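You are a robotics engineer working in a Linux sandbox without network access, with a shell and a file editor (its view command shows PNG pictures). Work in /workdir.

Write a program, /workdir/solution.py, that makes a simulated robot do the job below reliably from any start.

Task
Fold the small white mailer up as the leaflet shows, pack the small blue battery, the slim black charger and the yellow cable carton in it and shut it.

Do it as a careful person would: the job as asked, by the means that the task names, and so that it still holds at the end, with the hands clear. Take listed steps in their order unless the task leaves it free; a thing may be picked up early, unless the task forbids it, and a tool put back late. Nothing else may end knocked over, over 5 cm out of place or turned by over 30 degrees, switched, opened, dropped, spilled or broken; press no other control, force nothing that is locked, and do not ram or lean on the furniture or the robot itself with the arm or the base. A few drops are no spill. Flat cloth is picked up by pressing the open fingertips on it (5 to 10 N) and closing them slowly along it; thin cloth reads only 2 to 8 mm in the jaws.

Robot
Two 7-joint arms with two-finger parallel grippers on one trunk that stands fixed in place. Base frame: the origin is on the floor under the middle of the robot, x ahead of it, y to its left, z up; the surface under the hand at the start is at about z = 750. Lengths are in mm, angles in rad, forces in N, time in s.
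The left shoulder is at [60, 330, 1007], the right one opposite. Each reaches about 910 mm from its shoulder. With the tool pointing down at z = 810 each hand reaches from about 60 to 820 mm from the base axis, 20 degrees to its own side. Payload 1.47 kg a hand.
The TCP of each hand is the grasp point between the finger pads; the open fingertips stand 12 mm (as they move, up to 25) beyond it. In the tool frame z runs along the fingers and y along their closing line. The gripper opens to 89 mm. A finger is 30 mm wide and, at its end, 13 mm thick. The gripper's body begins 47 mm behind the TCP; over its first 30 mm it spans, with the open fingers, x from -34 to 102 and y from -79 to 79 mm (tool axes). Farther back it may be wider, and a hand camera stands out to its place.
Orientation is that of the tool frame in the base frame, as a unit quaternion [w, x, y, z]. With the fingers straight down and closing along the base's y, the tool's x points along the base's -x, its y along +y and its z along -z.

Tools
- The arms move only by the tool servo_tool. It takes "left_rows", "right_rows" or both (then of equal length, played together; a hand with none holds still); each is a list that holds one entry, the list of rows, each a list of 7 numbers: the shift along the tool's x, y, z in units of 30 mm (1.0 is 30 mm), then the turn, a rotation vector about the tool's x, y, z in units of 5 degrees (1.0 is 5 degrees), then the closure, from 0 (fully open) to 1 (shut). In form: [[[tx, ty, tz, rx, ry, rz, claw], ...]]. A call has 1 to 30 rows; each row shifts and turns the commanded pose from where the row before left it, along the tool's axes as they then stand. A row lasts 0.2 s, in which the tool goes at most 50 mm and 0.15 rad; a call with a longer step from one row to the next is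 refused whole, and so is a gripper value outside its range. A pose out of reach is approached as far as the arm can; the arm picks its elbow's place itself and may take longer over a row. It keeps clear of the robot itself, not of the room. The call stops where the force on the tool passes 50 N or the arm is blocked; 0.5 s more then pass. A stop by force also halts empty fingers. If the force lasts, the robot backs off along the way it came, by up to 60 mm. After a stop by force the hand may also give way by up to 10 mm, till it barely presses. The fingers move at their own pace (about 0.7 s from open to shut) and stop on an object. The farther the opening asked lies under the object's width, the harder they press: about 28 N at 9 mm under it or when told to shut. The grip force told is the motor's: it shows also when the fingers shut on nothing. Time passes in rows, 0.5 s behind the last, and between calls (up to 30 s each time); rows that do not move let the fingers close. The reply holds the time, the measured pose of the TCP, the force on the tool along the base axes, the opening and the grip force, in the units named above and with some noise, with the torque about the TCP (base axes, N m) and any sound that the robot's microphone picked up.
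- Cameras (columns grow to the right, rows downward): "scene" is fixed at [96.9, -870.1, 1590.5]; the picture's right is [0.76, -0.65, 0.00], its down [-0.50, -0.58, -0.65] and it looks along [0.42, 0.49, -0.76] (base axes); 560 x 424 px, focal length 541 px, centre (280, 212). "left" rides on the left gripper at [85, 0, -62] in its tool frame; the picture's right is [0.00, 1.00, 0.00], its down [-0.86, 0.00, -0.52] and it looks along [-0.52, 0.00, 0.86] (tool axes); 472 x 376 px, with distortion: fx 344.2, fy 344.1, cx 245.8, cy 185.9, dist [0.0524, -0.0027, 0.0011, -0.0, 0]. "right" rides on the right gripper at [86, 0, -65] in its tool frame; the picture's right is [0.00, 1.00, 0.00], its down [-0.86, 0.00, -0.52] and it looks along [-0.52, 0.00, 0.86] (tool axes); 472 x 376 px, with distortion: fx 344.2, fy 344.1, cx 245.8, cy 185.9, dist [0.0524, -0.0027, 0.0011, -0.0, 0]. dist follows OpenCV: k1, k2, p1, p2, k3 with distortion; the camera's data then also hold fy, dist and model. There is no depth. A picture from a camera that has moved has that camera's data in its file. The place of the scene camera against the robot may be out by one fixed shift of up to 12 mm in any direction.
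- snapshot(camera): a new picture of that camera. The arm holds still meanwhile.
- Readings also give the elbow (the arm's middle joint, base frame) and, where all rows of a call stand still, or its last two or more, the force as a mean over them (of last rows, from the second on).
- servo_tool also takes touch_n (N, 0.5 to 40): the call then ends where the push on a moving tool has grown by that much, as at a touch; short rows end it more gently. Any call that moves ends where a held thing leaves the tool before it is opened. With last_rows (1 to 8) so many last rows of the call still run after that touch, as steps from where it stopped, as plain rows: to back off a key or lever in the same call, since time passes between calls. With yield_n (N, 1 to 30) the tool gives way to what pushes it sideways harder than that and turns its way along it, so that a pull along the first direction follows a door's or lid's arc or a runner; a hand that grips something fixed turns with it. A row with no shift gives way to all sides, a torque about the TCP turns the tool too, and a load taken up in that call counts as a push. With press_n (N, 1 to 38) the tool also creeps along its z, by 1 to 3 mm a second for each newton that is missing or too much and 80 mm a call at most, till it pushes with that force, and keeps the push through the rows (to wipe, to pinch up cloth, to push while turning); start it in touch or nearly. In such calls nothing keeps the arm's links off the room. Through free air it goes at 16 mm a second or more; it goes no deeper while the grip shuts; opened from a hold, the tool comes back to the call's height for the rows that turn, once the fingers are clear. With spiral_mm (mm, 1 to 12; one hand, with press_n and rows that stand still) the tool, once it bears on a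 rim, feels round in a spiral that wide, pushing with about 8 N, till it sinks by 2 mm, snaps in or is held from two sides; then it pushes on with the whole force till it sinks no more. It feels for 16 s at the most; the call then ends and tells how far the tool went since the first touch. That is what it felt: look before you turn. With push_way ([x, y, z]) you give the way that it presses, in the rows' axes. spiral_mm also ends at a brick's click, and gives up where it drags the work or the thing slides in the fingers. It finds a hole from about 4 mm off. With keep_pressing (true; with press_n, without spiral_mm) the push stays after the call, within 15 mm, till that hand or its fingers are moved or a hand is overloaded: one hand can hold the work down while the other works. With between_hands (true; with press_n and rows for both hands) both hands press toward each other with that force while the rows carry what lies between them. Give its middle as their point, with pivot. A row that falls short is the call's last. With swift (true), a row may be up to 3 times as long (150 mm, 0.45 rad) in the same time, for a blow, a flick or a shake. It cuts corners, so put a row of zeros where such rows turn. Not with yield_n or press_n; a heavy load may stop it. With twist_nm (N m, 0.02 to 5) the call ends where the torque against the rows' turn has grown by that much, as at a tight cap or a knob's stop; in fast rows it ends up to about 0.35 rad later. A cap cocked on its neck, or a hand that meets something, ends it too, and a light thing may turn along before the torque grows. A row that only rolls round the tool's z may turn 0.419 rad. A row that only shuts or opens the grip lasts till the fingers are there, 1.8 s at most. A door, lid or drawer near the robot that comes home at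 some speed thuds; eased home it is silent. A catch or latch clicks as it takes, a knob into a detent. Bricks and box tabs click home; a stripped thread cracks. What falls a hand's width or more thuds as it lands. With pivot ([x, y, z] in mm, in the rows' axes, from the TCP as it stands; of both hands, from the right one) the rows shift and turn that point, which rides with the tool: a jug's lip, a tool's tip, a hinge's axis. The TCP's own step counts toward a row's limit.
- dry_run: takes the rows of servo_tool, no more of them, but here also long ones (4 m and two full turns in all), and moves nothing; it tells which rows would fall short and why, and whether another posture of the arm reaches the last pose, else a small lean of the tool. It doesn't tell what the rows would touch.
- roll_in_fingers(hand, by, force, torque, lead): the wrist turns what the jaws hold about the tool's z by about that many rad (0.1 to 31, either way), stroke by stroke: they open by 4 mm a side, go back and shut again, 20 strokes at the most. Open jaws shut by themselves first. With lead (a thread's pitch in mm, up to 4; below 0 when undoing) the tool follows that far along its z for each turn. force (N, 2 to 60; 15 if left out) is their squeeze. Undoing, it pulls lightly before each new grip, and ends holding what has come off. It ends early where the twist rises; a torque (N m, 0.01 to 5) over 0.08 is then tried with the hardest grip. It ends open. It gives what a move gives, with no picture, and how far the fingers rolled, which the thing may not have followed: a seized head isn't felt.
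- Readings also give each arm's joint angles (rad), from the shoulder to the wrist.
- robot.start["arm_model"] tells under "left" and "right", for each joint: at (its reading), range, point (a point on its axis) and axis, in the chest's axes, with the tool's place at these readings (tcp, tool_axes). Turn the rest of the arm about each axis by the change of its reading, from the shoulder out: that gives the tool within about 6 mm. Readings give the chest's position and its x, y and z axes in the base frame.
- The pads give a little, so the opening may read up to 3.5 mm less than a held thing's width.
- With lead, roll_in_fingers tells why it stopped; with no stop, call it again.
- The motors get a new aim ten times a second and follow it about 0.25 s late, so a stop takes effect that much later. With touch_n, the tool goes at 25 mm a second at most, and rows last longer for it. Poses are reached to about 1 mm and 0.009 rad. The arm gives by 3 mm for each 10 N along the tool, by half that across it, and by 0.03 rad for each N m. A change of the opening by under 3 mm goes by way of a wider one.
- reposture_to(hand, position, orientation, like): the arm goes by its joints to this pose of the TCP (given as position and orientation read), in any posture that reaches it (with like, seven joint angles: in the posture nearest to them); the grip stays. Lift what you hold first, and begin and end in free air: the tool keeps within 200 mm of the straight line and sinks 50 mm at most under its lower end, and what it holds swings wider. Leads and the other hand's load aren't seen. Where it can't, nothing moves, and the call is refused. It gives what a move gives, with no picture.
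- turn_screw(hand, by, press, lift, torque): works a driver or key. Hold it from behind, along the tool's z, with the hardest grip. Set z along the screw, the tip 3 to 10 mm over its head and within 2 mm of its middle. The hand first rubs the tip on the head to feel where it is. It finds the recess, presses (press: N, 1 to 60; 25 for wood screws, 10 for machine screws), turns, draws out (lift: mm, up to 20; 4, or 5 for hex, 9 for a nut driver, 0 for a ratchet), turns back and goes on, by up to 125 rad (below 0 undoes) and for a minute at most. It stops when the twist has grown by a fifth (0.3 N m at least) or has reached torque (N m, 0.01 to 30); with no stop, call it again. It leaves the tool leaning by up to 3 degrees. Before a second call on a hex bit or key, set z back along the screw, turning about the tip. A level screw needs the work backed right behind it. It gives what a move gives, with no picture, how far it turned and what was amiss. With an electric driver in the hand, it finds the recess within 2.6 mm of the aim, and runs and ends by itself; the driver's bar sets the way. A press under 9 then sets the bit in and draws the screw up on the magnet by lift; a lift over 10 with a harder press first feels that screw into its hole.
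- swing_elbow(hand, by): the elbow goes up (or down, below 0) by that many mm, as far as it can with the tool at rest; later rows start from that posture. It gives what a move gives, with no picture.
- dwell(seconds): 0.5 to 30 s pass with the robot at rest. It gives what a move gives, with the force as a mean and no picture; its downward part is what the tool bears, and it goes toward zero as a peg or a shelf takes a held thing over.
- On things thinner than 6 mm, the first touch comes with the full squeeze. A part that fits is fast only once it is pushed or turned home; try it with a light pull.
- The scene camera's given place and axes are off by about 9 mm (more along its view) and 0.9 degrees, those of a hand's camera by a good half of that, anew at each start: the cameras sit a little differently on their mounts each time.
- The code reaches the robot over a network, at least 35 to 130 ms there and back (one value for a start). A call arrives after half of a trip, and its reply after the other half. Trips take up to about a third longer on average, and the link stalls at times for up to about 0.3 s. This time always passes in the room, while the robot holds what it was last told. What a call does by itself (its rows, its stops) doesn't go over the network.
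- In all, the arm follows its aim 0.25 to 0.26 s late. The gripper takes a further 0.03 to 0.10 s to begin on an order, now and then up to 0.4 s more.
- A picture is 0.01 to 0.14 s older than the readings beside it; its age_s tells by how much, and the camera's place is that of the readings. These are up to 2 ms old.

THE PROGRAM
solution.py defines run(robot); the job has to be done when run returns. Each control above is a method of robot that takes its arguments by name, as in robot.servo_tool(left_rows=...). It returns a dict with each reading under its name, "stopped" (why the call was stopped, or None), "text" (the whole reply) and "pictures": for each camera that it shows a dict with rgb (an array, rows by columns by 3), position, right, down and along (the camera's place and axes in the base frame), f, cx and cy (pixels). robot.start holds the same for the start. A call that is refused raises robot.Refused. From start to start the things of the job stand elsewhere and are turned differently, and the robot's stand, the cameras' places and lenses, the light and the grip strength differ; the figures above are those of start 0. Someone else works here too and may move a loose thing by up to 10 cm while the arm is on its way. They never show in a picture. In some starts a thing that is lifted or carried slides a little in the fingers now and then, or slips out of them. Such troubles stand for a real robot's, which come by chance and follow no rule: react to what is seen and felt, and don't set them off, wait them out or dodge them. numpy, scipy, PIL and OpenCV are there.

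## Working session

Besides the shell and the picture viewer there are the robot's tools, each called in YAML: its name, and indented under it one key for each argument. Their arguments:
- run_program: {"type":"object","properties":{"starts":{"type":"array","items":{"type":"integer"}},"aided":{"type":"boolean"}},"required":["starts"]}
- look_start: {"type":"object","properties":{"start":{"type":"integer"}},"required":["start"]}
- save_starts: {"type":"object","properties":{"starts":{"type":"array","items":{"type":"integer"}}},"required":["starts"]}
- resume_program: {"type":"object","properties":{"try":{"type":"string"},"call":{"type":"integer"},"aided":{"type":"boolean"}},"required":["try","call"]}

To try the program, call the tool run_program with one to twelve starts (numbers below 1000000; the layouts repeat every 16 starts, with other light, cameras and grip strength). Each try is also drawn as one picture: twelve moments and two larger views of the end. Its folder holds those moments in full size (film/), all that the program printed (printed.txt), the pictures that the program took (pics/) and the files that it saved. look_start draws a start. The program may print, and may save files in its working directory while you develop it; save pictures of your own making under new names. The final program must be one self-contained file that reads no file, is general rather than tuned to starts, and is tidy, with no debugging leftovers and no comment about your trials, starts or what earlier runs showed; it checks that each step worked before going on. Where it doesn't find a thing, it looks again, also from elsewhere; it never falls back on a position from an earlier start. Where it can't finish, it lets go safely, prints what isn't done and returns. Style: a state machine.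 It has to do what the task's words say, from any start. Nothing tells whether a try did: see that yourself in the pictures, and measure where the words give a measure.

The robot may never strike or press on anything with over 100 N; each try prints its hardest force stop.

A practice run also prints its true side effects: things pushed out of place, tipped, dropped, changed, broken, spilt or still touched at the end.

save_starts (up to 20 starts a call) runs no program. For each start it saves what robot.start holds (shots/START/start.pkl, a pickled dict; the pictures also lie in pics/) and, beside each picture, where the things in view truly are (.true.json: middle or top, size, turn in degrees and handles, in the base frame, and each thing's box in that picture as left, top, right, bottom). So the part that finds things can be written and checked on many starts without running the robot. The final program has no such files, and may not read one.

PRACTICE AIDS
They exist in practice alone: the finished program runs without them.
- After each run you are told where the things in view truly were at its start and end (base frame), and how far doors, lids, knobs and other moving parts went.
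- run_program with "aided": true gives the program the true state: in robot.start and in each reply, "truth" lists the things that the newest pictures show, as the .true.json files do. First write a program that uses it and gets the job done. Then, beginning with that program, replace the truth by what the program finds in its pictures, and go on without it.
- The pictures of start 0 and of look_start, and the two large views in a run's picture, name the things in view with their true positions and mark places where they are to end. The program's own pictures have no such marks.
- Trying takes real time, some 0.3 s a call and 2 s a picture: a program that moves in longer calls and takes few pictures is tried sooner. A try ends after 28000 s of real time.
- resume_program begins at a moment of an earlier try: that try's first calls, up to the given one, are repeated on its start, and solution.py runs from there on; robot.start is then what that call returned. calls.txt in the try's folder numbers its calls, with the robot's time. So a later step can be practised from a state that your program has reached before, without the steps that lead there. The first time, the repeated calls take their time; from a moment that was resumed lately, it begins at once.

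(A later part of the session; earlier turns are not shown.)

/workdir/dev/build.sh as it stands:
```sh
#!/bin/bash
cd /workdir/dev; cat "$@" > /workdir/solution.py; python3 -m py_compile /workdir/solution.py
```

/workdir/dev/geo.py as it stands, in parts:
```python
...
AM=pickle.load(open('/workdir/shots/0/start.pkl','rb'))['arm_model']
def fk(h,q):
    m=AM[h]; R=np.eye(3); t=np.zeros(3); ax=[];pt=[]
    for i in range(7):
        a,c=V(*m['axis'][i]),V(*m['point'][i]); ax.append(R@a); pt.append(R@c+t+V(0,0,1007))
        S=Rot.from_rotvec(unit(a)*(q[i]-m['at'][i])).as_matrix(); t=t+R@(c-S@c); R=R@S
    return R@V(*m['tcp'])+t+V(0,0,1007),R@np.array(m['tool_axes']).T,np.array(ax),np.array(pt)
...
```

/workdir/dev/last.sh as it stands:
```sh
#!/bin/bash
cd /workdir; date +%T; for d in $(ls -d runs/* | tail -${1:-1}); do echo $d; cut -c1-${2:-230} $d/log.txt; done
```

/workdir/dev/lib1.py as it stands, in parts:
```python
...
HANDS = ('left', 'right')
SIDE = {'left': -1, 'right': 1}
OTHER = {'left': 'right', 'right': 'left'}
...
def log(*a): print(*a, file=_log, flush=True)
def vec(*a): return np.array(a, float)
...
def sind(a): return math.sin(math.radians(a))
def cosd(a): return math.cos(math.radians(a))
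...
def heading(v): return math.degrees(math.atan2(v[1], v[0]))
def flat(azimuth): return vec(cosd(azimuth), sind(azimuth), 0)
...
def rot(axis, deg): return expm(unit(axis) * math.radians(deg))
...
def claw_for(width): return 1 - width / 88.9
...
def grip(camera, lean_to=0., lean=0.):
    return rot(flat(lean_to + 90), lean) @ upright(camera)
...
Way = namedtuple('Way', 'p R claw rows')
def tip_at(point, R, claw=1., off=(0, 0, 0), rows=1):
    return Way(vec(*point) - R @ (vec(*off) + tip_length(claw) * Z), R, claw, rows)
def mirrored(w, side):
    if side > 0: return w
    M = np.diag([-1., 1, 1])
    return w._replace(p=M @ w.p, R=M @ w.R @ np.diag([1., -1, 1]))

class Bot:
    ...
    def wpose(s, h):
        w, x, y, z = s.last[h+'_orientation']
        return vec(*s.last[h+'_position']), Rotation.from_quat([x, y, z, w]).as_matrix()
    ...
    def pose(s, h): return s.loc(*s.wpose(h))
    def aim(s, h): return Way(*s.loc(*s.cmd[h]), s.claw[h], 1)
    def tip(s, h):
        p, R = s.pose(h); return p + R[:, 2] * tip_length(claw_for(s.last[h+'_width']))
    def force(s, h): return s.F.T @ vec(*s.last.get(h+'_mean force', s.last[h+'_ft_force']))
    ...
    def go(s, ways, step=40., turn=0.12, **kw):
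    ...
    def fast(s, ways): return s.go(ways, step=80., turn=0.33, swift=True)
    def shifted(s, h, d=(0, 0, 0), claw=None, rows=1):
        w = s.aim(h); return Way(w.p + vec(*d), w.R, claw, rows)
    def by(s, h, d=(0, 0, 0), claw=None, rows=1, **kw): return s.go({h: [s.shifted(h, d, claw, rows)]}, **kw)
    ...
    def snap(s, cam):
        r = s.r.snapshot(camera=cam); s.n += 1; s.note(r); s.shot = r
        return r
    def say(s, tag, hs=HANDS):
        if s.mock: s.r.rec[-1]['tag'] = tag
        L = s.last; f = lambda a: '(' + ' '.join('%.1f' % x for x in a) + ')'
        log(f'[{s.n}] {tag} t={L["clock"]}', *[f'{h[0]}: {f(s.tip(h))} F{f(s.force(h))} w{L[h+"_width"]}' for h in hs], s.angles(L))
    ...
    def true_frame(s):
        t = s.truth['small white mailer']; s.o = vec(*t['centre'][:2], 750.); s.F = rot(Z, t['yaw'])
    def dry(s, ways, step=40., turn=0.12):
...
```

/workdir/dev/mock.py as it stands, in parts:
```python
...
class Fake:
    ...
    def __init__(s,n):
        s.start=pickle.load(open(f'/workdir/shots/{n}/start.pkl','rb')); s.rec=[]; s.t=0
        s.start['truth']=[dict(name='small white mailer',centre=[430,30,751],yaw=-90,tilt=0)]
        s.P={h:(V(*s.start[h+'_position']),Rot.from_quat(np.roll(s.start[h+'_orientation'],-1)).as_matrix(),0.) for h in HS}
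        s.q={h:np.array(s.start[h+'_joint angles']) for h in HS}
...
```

View /workdir/pics/a.png

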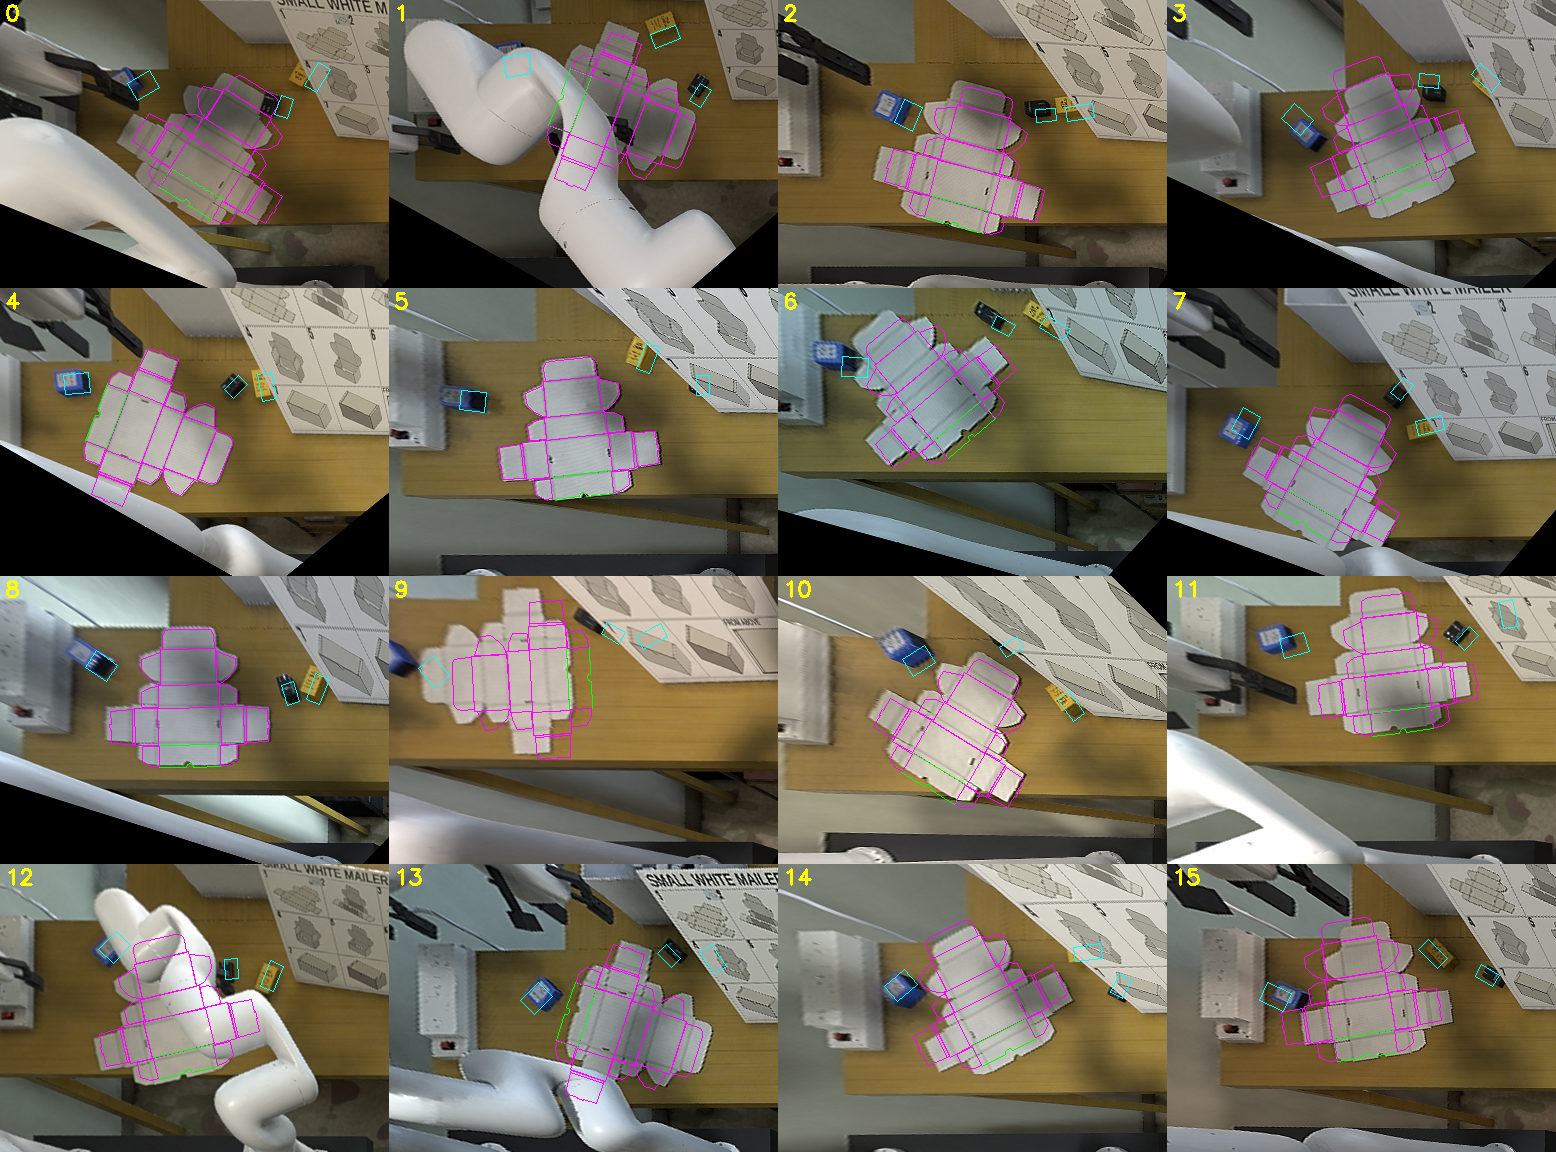

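```bash
cd /workdir; python3 - <<'EOF'
import sys; sys.path.insert(0,'dev')
from geo import *
for h in ('left',):
    m=AM[h]; print(np.round(m['point'],0), np.round(m['range'],2), m['tcp'])
q=[0.644, 0.415, -0.145, 2.149, 0.956, 0.52, 1.276]
a,S,ax,pt=fk('left',q); print(a, np.round(pt), np.round((pt-a)@S))
EOF
cat > dev/e11.py <<'EOF'
import re
def run(robot):
    b = Bot(robot); b.o = vec(0, 0, 750); out = []
    def probe(tag, h, W):
        r, plan = b.dry({h: W}, step=999, turn=9); t = r['text']
        m = re.search(r'\(row (\d+): ([^;]*)', t)
        out.append((h, plan[h], t, {k: b.last[k + '_joint angles'] for k in HANDS}, {k: b.wpose(k) for k in HANDS}))
        k = int(m.group(1)) - 1 if m else -1
        log(tag, (np.round(plan[h][k][0]), k, m.group(2)[:40]) if m else 'ok')
    try:
        b.fast({'left': [tip_at((350, 450, 200), grip(0))], 'right': [tip_at((420, -200, 200), grip(0))]})
        for lean in (0, 20):
            for y in (-300, -200, -100, 0, 100, 200):
                R = grip(0, 180, lean)
                probe(f'body lean{lean} y{y}', 'right', [tip_at((440, (y - 200) / 2, 100), R)] + [tip_at((x, y, 10), R) for x in range(400, 0, -15)])
        for RL in (grip(0), grip(90, 90, 25)):
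            b.fast({'left': [tip_at((450, 80, 30), RL)]})
            for dz in (0, 80):
                for az in (200, 240, 270, 310, 350):
                    R = grip(0); c = vec(450, 80, 30 + dz)
                    probe(f'arm az{az} dz{dz}', 'right', [tip_at(c + flat(az) * 280 + vec(0, -80, 0), R)] + [tip_at(c + flat(az) * d, R) for d in range(260, -10, -10)])
        pickle.dump(out, open('dry.pkl', 'wb'))
    except RuntimeError as e: log('ABORT', e)
EOF
dev/build.sh lib1.py e11.py
```

```text
[[ 60. 330.   0.]
 [ 60. 330.   0.]
 [ 43. 339. 292.]
 [ 88. 312. 296.]
 [386. 138. 232.]
 [386. 138. 232.]
 [452. 100. 135.]] [[-3.05  3.05]
 [-2.02  2.06]
 [-3.05  3.05]
 [-0.05  3.16]
 [-3.05  3.05]
 [-1.66  3.11]
 [-3.05  3.05]] [451.9, 99.9, -14.5]
[505.36195096  42.25153707 780.11287777] [[  60.  330. 1007.]
 [  60.  330. 1007.]
 [ 154.  259. 1275.]
 [ 197.  237. 1254.]
 [ 424.  125. 1011.]
 [ 424.  125. 1011.]
 [ 500.  106.  916.]] [[ 169. -432. -342.]
 [ 169. -432. -342.]
 [ -10. -333. -552.]
 [ -22. -291. -522.]
 [ -22.  -73. -247.]
 [ -22.  -73. -247.]
 [  -0.   -0. -150.]]
```

run_program:
  starts: [8]
  aided: true

```text
start 8: the program ran to its end; ended at 9 s after 35 calls; force stops 0; side effects: none; picture: runs/027_start8/film.png
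truly, at the start (base frame, mm): small white mailer middle [484.0, 35.0, 751.0], turned -89.0 degrees; small blue battery middle [651.0, 280.0, 759.0], turned -34.0 degrees; small white mailer inside top [488.0, 35.0, 753.0], turned -89.0 degrees; slim black charger middle [575.0, -246.0, 758.0], turned 107.0 degrees; yellow cable carton middle [587.0, -321.0, 758.0], turned -111.0 degrees; small white mailer left front ear middle [401.0, 141.0, 751.0], turned to -0.0 degrees (shut 90.0, open 0.0); small white mailer left outer wall middle [482.0, 155.0, 751.0], turned to -0.0 degrees (shut 90.0, open 0.0); small white mailer left wall top middle [482.0, 190.0, 751.0], turned to -0.0 degrees (shut 90.0, open 0.0); small white mailer left inner wall middle [481.0, 224.0, 751.0], turned to 0.0 degrees (shut 90.0, open 0.0); small white mailer front wall middle [401.0, 34.0, 751.0], turned to 0.0 degrees (shut 90.0, open 0.0); small white mailer left back ear middle [564.0, 143.0, 751.0], turned to 0.0 degrees (shut 90.0, open 0.0); small white mailer right inner wall middle [486.0, -154.0, 751.0], turned to 0.0 degrees (shut 90.0, open 0.0); small white mailer right wall top middle [485.0, -120.0, 751.0], turned to -0.0 degrees (shut 90.0, open 0.0); small white mailer back wall middle [567.0, 36.0, 751.0], turned to -0.0 degrees (shut 90.0, open 0.0); small white mailer right front ear middle [403.0, -74.0, 751.0], turned to -0.0 degrees (shut 90.0, open 0.0); small white mailer right outer wall middle [485.0, -85.0, 751.0], turned to -0.0 degrees (shut 90.0, open 0.0)
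truly, at the end (base frame, mm): small white mailer middle [484.0, 35.0, 751.0], turned -89.0 degrees; small blue battery middle [651.0, 280.0, 759.0], turned -34.0 degrees; small white mailer inside top [488.0, 35.0, 753.0], turned -89.0 degrees; slim black charger middle [575.0, -246.0, 758.0], turned 107.0 degrees; yellow cable carton middle [587.0, -321.0, 758.0], turned -111.0 degrees; small white mailer left front ear middle [401.0, 141.0, 751.0], turned to -0.0 degrees (shut 90.0, open 0.0); small white mailer front wall middle [401.0, 34.0, 751.0], turned to 0.0 degrees (shut 90.0, open 0.0); small white mailer left outer wall middle [482.0, 155.0, 751.0], turned to -0.0 degrees (shut 90.0, open 0.0); small white mailer left wall top middle [482.0, 190.0, 751.0], turned to -0.0 degrees (shut 90.0, open 0.0); small white mailer left back ear middle [564.0, 143.0, 751.0], turned to 0.0 degrees (shut 90.0, open 0.0); small white mailer back wall middle [567.0, 36.0, 751.0], turned to -0.0 degrees (shut 90.0, open 0.0); small white mailer left inner wall middle [481.0, 224.0, 751.0], turned to 0.0 degrees (shut 90.0, open 0.0); small white mailer right front ear middle [403.0, -74.0, 751.0], turned to -0.0 degrees (shut 90.0, open 0.0); small white mailer right outer wall middle [485.0, -85.0, 751.0], turned to -0.0 degrees (shut 90.0, open 0.0); small white mailer right back ear middle [566.0, -72.0, 751.0], turned to 0.0 degrees (shut 90.0, open 0.0); small white mailer left lid wing middle [647.0, 137.0, 751.0], turned to 0.0 degrees (shut 90.0, open 0.0)
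truly, parts that move: small white mailer left front ear turns from 90 (shut) to 0 (open) degrees: -0 at the start, -0 to -0 on the way, -0 at the end; small white mailer left outer wall turns from 90 (shut) to 0 (open) degrees: -0 at the start, -0 to -0 on the way, -0 at the end; small white mailer left wall top turns from 90 (shut) to 0 (open) degrees: -0 at the start, -0 to -0 on the way, -0 at the end; small white mailer left inner wall turns from 90 (shut) to 0 (open) degrees: 0 at the start, 0 to 0 on the way, 0 at the end; small white mailer front wall turns from 90 (shut) to 0 (open) degrees: 0 at the start, 0 to 0 on the way, 0 at the end; small white mailer left back ear turns from 90 (shut) to 0 (open) degrees: 0 at the start, 0 to 0 on the way, 0 at the end; small white mailer right inner wall turns from 90 (shut) to 0 (open) degrees: 0 at the start, 0 to 0 on the way, 0 at the end; small white mailer right wall top turns from 90 (shut) to 0 (open) degrees: -0 at the start, -0 to -0 on the way, -0 at the end
```

```bash
cd /workdir; dev/last.sh
```

```text
09:37:11
runs/027_start8
body lean0 y-300 (array([ 235., -300.,  784.]), 12, "the arm would meet the robot's body")
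body lean0 y-200 (array([ 175., -200.,  784.]), 16, "the arm would meet the robot's body")
body lean0 y-100 ok
body lean0 y0 ok
body lean0 y100 ok
body lean0 y200 (array([145., 200., 784.]), 18, 'the arm would meet the other arm')
body lean20 y-300 (array([ 302., -300.,  783.]), 7, "the arm would meet the robot's body")
body lean20 y-200 (array([ 272., -200.,  783.]), 9, "the arm would meet the robot's body")
body lean20 y-100 ok
body lean20 y0 (array([ 47.,   0., 783.]), 24, "the arm would meet the robot's body")
body lean20 y100 ok
body lean20 y200 (array([227., 200., 783.]), 12, 'the arm would meet the other arm')
arm az200 dz0 (array([309.,  29., 804.]), 12, 'the arm would meet the other arm')
arm az240 dz0 (array([395., -15., 804.]), 16, 'the arm would meet the other arm')
arm az270 dz0 (array([450., -30., 804.]), 16, 'the arm would meet the other arm')
arm az310 dz0 (array([527., -12., 804.]), 15, 'the arm would meet the other arm')
arm az350 dz0 (array([706.,  35., 804.]), 1, 'the arm is stretched')
arm az200 dz80 (array([318.,  32., 884.]), 13, 'the arm would meet the other arm')
arm az240 dz80 (array([400.,  -7., 884.]), 17, 'the arm would meet the other arm')
arm az270 dz80 (array([450., -30., 884.]), 16, 'the arm would meet the other arm')
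arm az310 dz80 (array([521.,  -4., 884.]), 16, 'the arm would meet the other arm')
arm az350 dz80 (array([726., -49., 884.]), 0, 'the arm is stretched')
arm az200 dz0 (array([375.,  53., 804.]), 19, 'the arm would meet the other arm')
arm az240 dz0 (array([440.,  63., 804.]), 25, 'the arm would meet the other arm')
arm az270 dz0 (array([450.,  60., 804.]), 25, 'the arm would meet the other arm')
arm az310 dz0 (array([463.,  65., 804.]), 25, 'the arm would meet the other arm')
arm az350 dz0 (array([706.,  35., 804.]), 1, 'the arm is stretched')
arm az200 dz80 (array([365.,  49., 884.]), 18, 'the arm would meet the other arm')
arm az240 dz80 (array([440.,  63., 884.]), 25, 'the arm would meet the other arm')
arm az270 dz80 (array([450.,  60., 884.]), 25, 'the arm would meet the other arm')
arm az310 dz80 (array([463.,  65., 884.]), 25, 'the arm would meet the other arm')
arm az350 dz80 (array([726., -49., 884.]), 0, 'the arm is stretched')
```

```bash
cd /workdir
cat > dev/s1.py <<'EOF'

CARD = 2.8
CREASE = 51.6        # front and back creases, from the middle of the floor
WALL = 62.7
TIP = (15., 8.3)     # half sizes of the shut fingertips

def corner(point, R, towards, rows=1):
    """Shut fingers with the edge of their tip that lies `towards` a direction at `point`."""
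    return tip_at(point, R, off=(math.copysign(TIP[0], R[:, 0] @ towards), 0, 0), rows=rows)

class Job:
    def __init__(s, robot):
        s.b = Bot(robot); s.b.true_frame(); s.b.floor = 0
    def own(s, h, w): return mirrored(w, SIDE[h])
    def bear(s, h, F): return s.b.shifted(h, np.clip((s.b.force(h) - F) / 2.1, -13, 13), rows=2)
    def settle(s, h, F, n=2):
        for i in range(n): s.b.go({h: [s.bear(h, F)]})
    def press(s, h, point, R, force, first=False):
        b = s.b; at = lambda z: corner(vec(*point, z), R, -Z)
        b.go({h: [at(14 if first else 6)]})
        if b.by(h, (0, 0, -24 if first else -9), step=2, touch_n=2.5) and not b.mock: raise RuntimeError('no touch')
        b.say('touch', [h])
        s.settle(h, vec(0, 0, force))
    def lever(s, h, holder, edge, inward, radius, push, end, hold_force=0):
        """Pushes on a flat panel's edge and lifts it by friction about its crease."""
        b = s.b; R = b.aim(h).R
        b.go({h: [corner(edge - 4 * inward + 3.5 * Z, R, inward)]})
        on_table = not b.by(h, (0, 0, -5), step=1.3, touch_n=2)
        b.by(h, (0, 0, 0.6 if on_table else 2.3))
        for i in range(7):
            ways = {h: [b.shifted(h, inward * (3.5 if push > 10 else 2.5) + Z * (0.7 if b.force(h)[2] > 2 else 0), rows=2)]}
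            if hold_force: ways[holder] = [s.bear(holder, hold_force * Z + inward * (3 - 0.4 * b.force(h) @ inward))]
            b.go(ways); b.say('push')
            if -b.force(h) @ inward > 0.7 * push or (b.mock and i == 0): break
        else: return 0.
        start = b.tip(h); angle = 0.; reach = radius - push / 1.6
        arc = lambda a: reach * (sind(a) * Z - cosd(a) * inward)
        for i in range(14):
            out = sind(angle) * Z - cosd(angle) * inward
            step = min(4 + 3.5 * i, 12, end + 2 - angle)
            b.go({h: [b.shifted(h, arc(angle + step) - arc(angle) - out * np.clip((push - b.force(h) @ out) / 2, -3, 4) * (not b.mock), rows=3)]})
            d = b.tip(h) - start; now = heading((radius - d @ inward, d[2])); b.say(f'up {now:.0f}')
            if b.force(h) @ out < 0.25 * push and not b.mock: return angle
            angle = now
            if angle > end - 2: break
        return angle
    def front_wall(s, worker, lean_to):
        b = s.b; holder = OTHER[worker]; side = SIDE[worker]; m = lambda w: s.own(worker, w)
        RH = grip(lean_to, lean_to, 25); P = grip(90)
        b.fast({holder: [corner(vec(-12 * side, 30, 150) + 90 * flat(lean_to), RH, -Z), corner((-12 * side, 30, 25), RH, -Z)],
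                worker: [m(corner((60, -150, 150), P, Y))]})
        b.go({worker: [m(corner((22, -120, 25), P, Y))]})
        s.press(holder, (-12 * side, 30), RH, 32, True); b.say('held')
        got = s.lever(worker, holder, vec(22 * side, -CREASE - WALL, 0), Y, WALL, 14, 50, 32)
        b.card['fw'] = 21
        P = grip(90, 270, 18)
        def at(a, r):
            wall = lambda a, r: vec(50, -CREASE - r * cosd(a) - 1.4 * sind(a), 1.4 + r * sind(a) - 1.4 * cosd(a))
            point = wall(a, r) if a > 72 else wall(a, WALL) + P[:, 2] * min(WALL - r, wall(a, WALL)[2] - 12)
            return m(corner(point, P, Y))
        first = at(21, 48)
        b.go({worker: [b.shifted(worker, (0, -25, 12), rows=2), first._replace(p=first.p + vec(0, -16, 25)), first._replace(p=first.p + vec(0, -16, 0))]}); b.say('behind')
        path = [at(a, np.interp(a, (72, 130), (46, 55))) for a in np.linspace(21, 130, 14)]
        b.go({worker: path}); b.card['fw'] = 130; b.say('130')
        for dz in (-12, -6, -5, -5):
            b.by(worker, (0, 1, dz), rows=3); b.card['fw'] = 146; b.say('down')
            if b.force(worker)[2] > 19: break
        b.go({worker: [path[-1]._replace(rows=2), path[-4], path[-7], path[-9], path[-9]._replace(p=path[-9].p + vec(0, -10, 50))]}); b.card['fw'] = 78; b.say('rest')
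        b.fast({holder: [b.shifted(holder, (0, 0, 30), rows=2), corner((-45 * side, 84, 25), RH, -Z)], worker: [b.shifted(worker, (0, 0, 20), rows=3), s.jaws(worker, 42, 95, -8)]})
        s.clamp(worker, 0)
        s.press(holder, (-45 * side, 84), RH, 25); b.say('back held')
        w = b.aim(worker); arc = lambda a: w._replace(p=w.p + 2 * CREASE * vec(0, 1 - cosd(a), sind(a)))
        b.go({worker: [arc(a) for a in np.linspace(5, 54, 9)] + [arc(54)]}); b.say('reverse')
        b.go({worker: [arc(a) for a in (45, 36, 28, 20)]}); b.say('eased')
        b.go({holder: [b.shifted(holder, (0, 0, 20), rows=3), b.shifted(holder, vec(0, 0, 90) + 20 * flat(lean_to))], worker: [arc(20)._replace(rows=3), arc(0)._replace(rows=2)]}); b.card['bw'] = 22; b.say('let go')
    def jaws(s, h, width, z, v=0., lean=0., u=50):
        return s.own(h, tip_at((u, -CREASE + v, z), grip(0, 0, lean), claw_for(width)))
    def clamp(s, h, force=15, lean=0.):
        b = s.b; z = 6.5 + TIP[0] * sind(lean)
        b.go({h: [s.jaws(h, 42, 80, -8, lean), s.jaws(h, 42, z, -8, lean)] + [s.jaws(h, w, z, v, lean) for w, v in ((30, -7), (20, -6), (12, -4), (6, -1.5), (0, 0), (0, 0), (0, 0))]})
        b.card['fw'] = 90; b.say('pinched')
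        if force:
            b.by(h, (0, 0, -3.5 - force / 1.6), rows=4); b.say('clamped')
    def unclamp(s, h, lean=0.):
        b = s.b; z = 6.5 + TIP[0] * sind(lean)
        b.go({h: [s.jaws(h, 0, z, 0, lean)._replace(rows=2)] + [s.jaws(h, w, z, v, lean) for w, v in ((8, -2), (16, -5), (28, -7), (42, -8), (42, -8))] + [s.jaws(h, 42, 90, -8, lean)]})
        b.card['fw'] = 78; b.say('released')
    def park(s, h, claw=1.): return s.own(h, tip_at((230, -20, 170), grip(20), claw))
    def carry(s, worker, place):
        b = s.b; holder = OTHER[worker]; w = b.aim(worker); F0 = b.F
        b.o, b.F = vec(*place, b.o[2]), rot(Z, -90); turn = b.F.T @ F0; up = 75 * Z
        b.fast({holder: [b.shifted(holder, (0, 0, 60)), s.park(holder)]})
        b.go({worker: [b.shifted(worker, up, rows=4)]}); b.say('lifted')
        b.go({worker: [w._replace(p=turn @ w.p + up, R=turn @ w.R), w._replace(p=w.p + up, rows=2)]}, step=30)
        b.go({worker: [w._replace(rows=5)]}); b.say('carried')
    def back_wall(s, worker):
        b = s.b; holder = OTHER[worker]; m = lambda w: s.own(worker, w)
        RH = s.own(holder, Way(Z, grip(0, 0, 25), 1, 1)).R; spot = (185 * SIDE[holder], 0)
        b.fast({holder: [corner((*spot, 25), RH, -Z)]})
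        s.press(holder, spot, RH, 25)
        s.unclamp(worker)
        P = grip(90, 0, 15)
        def at(a, r, back=0.):
            wall = lambda r: vec(35, CREASE + r * cosd(a) + 1.4 * sind(a) + back, 1.4 + r * sind(a) - 1.4 * cosd(a))
            return m(corner(wall(r) if a > 90 else wall(217) - (217 - r) * Z, P, -Y))
        first = at(22, 190, 22)
        b.fast({worker: [first._replace(p=vec(90 * SIDE[worker], 0, 170)), first._replace(p=first.p + 90 * Z)]})
        b.go({worker: [first]}); b.say('behind')
        up = [at(a, 190) for a in np.linspace(22, 118, 17)]
        down = [at(a, r) for a, r in ((124, 175), (128, 150), (131, 125), (132, 100), (132, 78), (132, 55))]
        b.go({worker: up}); b.card['bw'] = 118; b.say('118')
        b.go({worker: down}); b.card['bw'] = 132; b.say('132')
        for dz in (-12, -6, -5, -5):
            b.by(worker, (0, -1, dz), rows=3); b.card['bw'] = 146; b.say('down')
            if b.force(worker)[2] > 19: break
        b.go({worker: [down[-1]._replace(rows=2)] + down[-2::-1] + [up[-1]]}); b.card['bw'] = 118
        b.go({worker: [at(a, 190) for a in (108, 98, 88, 78, 70)] + [at(70, 240)]}); b.card['bw'] = 77; b.say('rest')
        b.fast({worker: [m(tip_at((90, 20, 260), grip(45), 1.)), s.jaws(worker, 42, 130, -8, 15)]})
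        s.clamp(worker, 15, 15)
        b.fast({holder: [b.shifted(holder, (0, 0, 25), rows=2), b.shifted(holder, (15 * SIDE[holder], 0, 60))]})
    def ears(s, h):
        b = s.b; m = lambda w: s.own(h, w); n = 'lr'[h == 'right']
        for back, z in ((1, 16), (-1, 22)):
            def at(a, r=36., clear=0., up=0.):
                az = -np.interp(a, (80, 145), (0, 35)) if back > 0 else 0.
                R = grip(az, az, 33); along = flat(-back * a); normal = flat(back * (90 - a))
                half = TIP[0] * abs(R[:, 0] @ normal) + TIP[1] * abs(R[:, 1] @ normal)
                return m(tip_at(vec(84.7, back * CREASE, z + up) + r * along + (1.4 + half + clear) * normal, R))
            first = at(0, 38, 20)
            b.fast({h: [first._replace(p=first.p + vec(75 * SIDE[h], 0, 25))]})
            b.go({h: [first]}); b.say('behind')
            name = n + 'fb'[back > 0] + 'e'
            for a0, a1 in ((0, 48), (60, 96), (108, 152)):
                b.go({h: [at(a) for a in np.linspace(a0, a1, 5)]}); b.card[name] = a1; b.say(f'ear {a1}')
            b.go({h: [at(a) for a in (135, 115, 95, 78)] + [at(70, 36, 12), at(70, 36, 45, 10)]}); b.card[name] = 80; b.say('rest')
    def side_wall(s, h):
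        b = s.b; side = SIDE[h]; m = lambda w: s.own(h, w); n = 'lr'[h == 'right']
        P = grip(180)
        b.fast({h: [m(corner((235, -22, 120), P, -X)), m(corner((222, -22, 25), P, -X))]})
        got = s.lever(h, OTHER[h], vec(217.7 * side, -22, 0), -side * X, 129.5, 6.5, 48)
        b.card[n + 'ow'] = 18
        def at(u, z, az=270, lean=0., width=0., rows=1):
            return m(tip_at((u, -10, z), grip(az, 0, lean), claw_for(width), off=(0, 0, 0), rows=rows))
        b.go({h: [b.shifted(h, (35 * side, 0, 15), rows=2)]}); b.say('off')
        b.fast({h: [at(250, 60, 255), at(245, 10, 255)]})
        up = [at(88.2 + 129.5 * cosd(a) + 12, max(10, 129.5 * sind(a) - 22), 255 + a / 6, a / 9) for a in np.linspace(16, 90, 11)]
        b.go({h: up}); b.card[n + 'ow'] = 90; b.say('upright')
        over = [at(86 - 44 * sind(a) + 8 + 1.4 * cosd(a), 64.5 + 44 * cosd(a) + 2 * sind(a), 270, 10) for a in np.linspace(5, 80, 7)]
        b.go({h: over}); b.card[n + 'wt'] = 80; b.say('over')
        b.snap('scene')
        inner = 86 - 44 * sind(80) + 8
        b.go({h: [at(inner + w / 2, 74 - w / 2 * sind(10), 270, 10, w) for w in (10, 20, 30, 40, 50, 56, 56)]}); b.say('opened')
        b.go({h: [at(inner + 28, z, 270, 10, 56) for z in np.linspace(62, 22, 6)]}); b.card[n + 'iw'] = 60; b.say('down')
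        b.snap('scene')
        b.go({h: [at(np.interp(w, (7, 56), (84.8, inner + 28)), 20, 270, 10 * w / 56, w) for w in (48, 40, 32, 24, 17, 11, 5, 0, 0, 0)]}); b.card[n + 'iw'] = 90; b.card[n + 'wt'] = 90; b.say('squeezed')
        b.go({h: [at(84.8, 20, 270, 0, w) for w in (14, 22, 30, 36, 36)]}); b.say('opened')
        b.go({h: [at(84.8, 100, 270, 0, 36)]}); b.say('clear')
        b.snap('scene')
EOF
cat > dev/r1.py <<'EOF'
def run(robot):
    j = Job(robot); b = j.b; W, A = 'right', 'left'
    try:
        j.front_wall(W, 180)
        j.carry(W, (395, 20))
        j.back_wall(W)
        j.ears(A)
        j.unclamp(W, 15); b.fast({W: [j.park(W)]})
        b.fast({A: [b.shifted(A, (0, 0, 80)), j.jaws(A, 42, 110, -8, 15)]}); j.clamp(A, 15, 15)
        j.ears(W); j.side_wall(W)
    except RuntimeError as e: log('ABORT', e)
EOF
dev/build.sh lib1.py s1.py r1.py; sed -i 's/centre=\[430,30,751\]/centre=[484,35,751]/' dev/mock.py; time python3 dev/mock.py | cut -c1-170
```

```text
1  t4 hh58  
2  t5 hh9  
3  t6 hh13  
4 touch t8 hh13   l:base/pad-1 l:table/pad2
5  t9 hh19   l:table/pad-11 l:base/pad-4 l:base/back-3 l:table/back-1
6 held t10 hh24   l:table/pad-24 l:table/back-14 l:base/back-8 l:base/pad-4
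7  t11 hh17   r:fw/pad3 r:table/pad4
8  t12 hh16   r:table/pad-0 r:fw/pad2
9  t13 hh17   r:table/pad2 r:fw/pad3
10 push t14 hh18   l:table/pad-37 l:table/back-27 l:base/back-7 l:base/pad-6 l:low/cam-3 l:table/heel-2
11 up 3 t15 hh19   r:fw/pad0 r:table/pad3
12 up 10 t16 hh21  
13 up 19 t17 hh23  
14 up 30 t19 hh25  
15 up 40 t20 hh24  
16 up 50 t21 hh22   l:table/pad-37 l:table/back-27 l:base/back-7 l:base/pad-6 l:low/cam-3 l:table/heel-2
17 behind t23 hh32   r:table/pad4
18 130 t26 hh22   l:table/pad-37 l:table/back-27 l:fw/body-14 l:fw/knuckle-9 l:base/back-7 l:base/pad-6
19 down t27 hh18   l:table/pad-37 l:table/back-27 l:fw/body-18 l:base/back-7 l:base/pad-6 l:low/cam-3
20 down t29 hh14   r:fw/pad-0
21 down t30 hh11   r:fw/pad-4 r:fw/back4
22 down t31 hh9   r:fw/pad-4 r:fw/back-0 r:base/pad5
23 rest t33 hh16   l:table/pad-37 l:table/back-27 l:fw/body-19 l:fw/knuckle-9 l:base/back-7 l:base/pad-6
24  t35    l:table/pad-22 l:table/back-12 l:base/back-7 l:base/pad-6
25 pinched t38 hh56   r:fw/back-3 r:fw/pad-3 r:fw/link-2 r:fw/heel-1 r:base/pad4
26  t39 hh56   l:bw/pad5
27 touch t40 hh56   l:bw/pad-1 l:table/pad2
28  t41 hh56   l:table/pad-10 l:bw/pad-5 l:bw/back-2 l:table/back0
29 back held t42 hh57   l:table/pad-22 l:table/back-12 l:bw/back-7 l:bw/pad-5
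30 reverse t44    r:fw/back-6 r:fw/pad-5 r:fw/heel-1 r:fw/link0
31 eased t46    r:fw/back-8 r:fw/pad-4
32 let go t47    l:table/pad-15 r:fw/back-8 l:bw/back-7 l:bw/pad-5 l:table/back-5 r:fw/pad-4
33  t49   
34 lifted t50   
35  t52   
36 carried t54    r:fw/pad-1 r:fw/back-1 r:fw/heel0 r:fw/link1 r:base/pad4
37  t55   
38  t56    l:liw/pad3
39 touch t57    l:liw/pad-0 l:table/pad2
40  t58    l:table/pad-9 l:liw/pad-6 l:liw/back-2 l:lwt/pad0 l:table/back1
41  t59    l:table/pad-21 l:table/back-11 l:liw/back-7 l:liw/pad-6 l:lwt/pad0
42 released t61    l:table/pad-21 l:table/back-11 l:liw/back-7 l:liw/pad-6 r:fw/back-3 r:fw/pad-3
43  t64    l:table/pad-21 l:table/back-11 l:liw/back-7 l:liw/pad-6 l:lwt/pad3
44 behind t65   
45 118 t69    l:table/pad-21 l:table/back-11 l:liw/back-7 l:liw/pad-6 r:tf/pad0 l:lwt/pad3
46 132 t71    l:table/pad-21 l:table/back-11 l:liw/back-7 l:liw/pad-6 r:l/pad-6 r:tf/pad-5
47 down t72    l:table/pad-21 l:table/back-11 l:liw/back-7 l:liw/pad-6 r:bw/pad0 l:lwt/pad3
48 down t73    r:bw/pad-3
49 down t74    r:bw/pad-5 r:bw/back1
50 down t75    r:bw/pad-5 r:bw/back-3
51  t78    l:table/pad-21 l:table/back-11 l:liw/back-7 l:liw/pad-6 r:tf/pad-5 r:l/pad-4
52 rest t80    l:table/pad-21 l:table/back-11 l:liw/back-7 l:liw/pad-6 l:lwt/pad3
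53  t81   
54 pinched t84    l:table/pad-21 l:table/back-11 l:liw/back-7 l:liw/pad-6 r:fw/back-3 r:fw/pad-3
55 clamped t86    r:table/pad-6 r:base/pad-5 r:rfe/body-4 r:fw/body-3 r:fw/back-1 r:fw/pad-1
56  t87    l:table/pad-9 l:liw/pad-6 l:liw/back-1 l:lwt/pad1 l:table/back1
57  t88   
58 behind t89    l:llw/xbox1
59 ear 48 t90    r:table/pad-6 r:base/pad-5 l:lbe/back-5 l:lbe/pad-4 r:rfe/body-4 r:fw/body-3
60 ear 96 t92    r:table/pad-6 r:base/pad-5 r:rfe/body-4 r:fw/body-3 l:lbe/pad-2 l:llw/body-1
61 ear 152 t94    r:table/pad-6 r:base/pad-5 l:fw/body-4 r:rfe/body-4 r:fw/body-3 l:lfe/body-3
62 rest t96    r:table/pad-6 r:base/pad-5 r:rfe/body-4 r:fw/body-3 l:lfe/body-2 r:fw/back-1
63  t97   
64 behind t98   
65 ear 48 t100    r:table/pad-6 r:base/pad-5 r:rfe/body-4 r:fw/body-3 r:fw/back-1 r:fw/pad-1
66 ear 96 t101    r:table/pad-6 r:base/pad-5 r:rfe/body-4 r:fw/body-3 r:fw/back-1 r:fw/pad-1
67 ear 152 t103    r:table/pad-6 r:base/pad-5 r:rfe/body-4 r:fw/body-3 r:fw/back-1 r:fw/pad-1
68 rest t105    r:table/pad-6 r:base/pad-5 r:rfe/body-4 r:fw/body-3 r:fw/back-1 r:fw/pad-1
69 released t107    r:fw/back-4 r:fw/pad-4 r:base/pad-2 r:fw/link-2 r:fw/heel-2 r:table/pad0
70  t108   
71  t110   
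72 pinched t112    l:fw/pad-3 l:fw/back-3 l:fw/heel-2 l:fw/link-2 l:base/pad4
73 clamped t114    l:table/pad-6 l:base/pad-5 l:fw/body-3 l:fw/back-1 l:fw/pad-1 l:lfe/body-0
74  t115   
75 behind t116    r:rlw/xbox1
76 ear 48 t117    l:table/pad-6 l:base/pad-5 r:rbe/back-5 r:rbe/pad-4 l:fw/body-3 l:fw/back-1
77 ear 96 t119    l:table/pad-6 l:base/pad-5 l:fw/body-3 r:rbe/pad-2 l:fw/back-1 l:fw/pad-1
78 ear 152 t121    l:table/pad-6 l:base/pad-5 r:fw/body-4 l:fw/body-3 r:rfe/body-3 l:fw/back-1
79 rest t123    l:table/pad-6 l:base/pad-5 l:fw/body-3 r:rfe/body-2 l:fw/back-1 l:fw/pad-1
80  t124   
81 behind t125   
82 ear 48 t127    l:table/pad-6 l:base/pad-5 l:fw/body-3 l:fw/back-1 l:fw/pad-1 l:lfe/body-0
83 ear 96 t128    l:table/pad-6 l:base/pad-5 l:fw/body-3 l:fw/back-1 l:fw/pad-1 l:lfe/body-0
84 ear 152 t130    l:table/pad-6 l:base/pad-5 l:fw/body-3 l:fw/back-1 l:fw/pad-1 l:lfe/body-0
85 rest t132    l:table/pad-6 l:base/pad-5 l:fw/body-3 l:fw/back-1 l:fw/pad-1 l:lfe/body-0
86  t135   
87  t136    r:riw/pad3 r:table/pad4
88  t137    r:table/pad-0 r:riw/pad3
89  t138    r:table/pad2 r:riw/pad3
90 push t139    r:riw/pad0 r:table/pad2
91 up 4 t140    r:riw/pad2 r:table/pad5
92 up 11 t141   
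93 up 22 t142   
94 up 33 t143   
95 up 45 t145   
96 up 50 t146    l:table/pad-6 l:base/pad-5 l:fw/body-3 l:fw/back-1 l:fw/pad-1 l:lfe/body-0
97 off t147   
98  t148  rj7=-148  
99 upright t151  rj7=-156   l:table/pad-6 l:base/pad-5 r:riw/heel-4 r:riw/link-4 l:fw/body-3 l:fw/back-1
100 over t153 hh23 rj7=-154   l:table/pad-6 l:base/pad-5 l:fw/body-3 l:fw/back-1 l:fw/pad-1 l:lfe/body-0
101 opened t155 hh27 rj7=-155   l:table/pad-6 l:base/pad-5 l:fw/body-3 l:fw/back-1 l:fw/pad-1 l:lfe/body-0
102 down t157 hh37 rj7=-159   l:table/pad-6 l:base/pad-5 l:fw/body-3 r:riw/pad-3 l:fw/back-1 l:fw/pad-1
103 squeezed t160 hh31 rj7=-156   r:riw/back-8 r:rfe/back-7 l:table/pad-6 r:riw/pad-6 r:rfe/pad-6 l:base/pad-5
104 opened t161 hh31 rj7=-141   r:rfe/back-3 r:rfe/pad-3 r:rbe/pad1 r:riw/back2 r:riw/pad2 r:row/back2
105 clear t162 hh34 rj7=-141  
real	1m27.276s
user	1m14.447s
sys	0m0.430s
```

```bash
cd /workdir; ls; ls dev runs
```

```text
__pycache__
dev
pics
runs
shots
show_true.py
solution.py
start0
dev:
build.sh
e1.py
e10.py
e11.py
e2.py
e3.py
e4.py
e5.py
e6.py
e7.py
e8.py
e9.py
geo.py
last.sh
lib0.py
lib1.py
mock.py
mont.py
r1.py
s1.py
vis.py

runs:
002_start0
003_start8
004_start8
005_start8
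006_start8
007_start8
008_start8
009_start8
010_start8
011_start13
011_start8
011_start9
012_start8
013_start8
014_start8
015_start8
016_start8
017_start8
018_start8
019_start8
020_start8
021_start8
022_start8
023_start8
024_start8
025_start8
026_start8
027_start8
```

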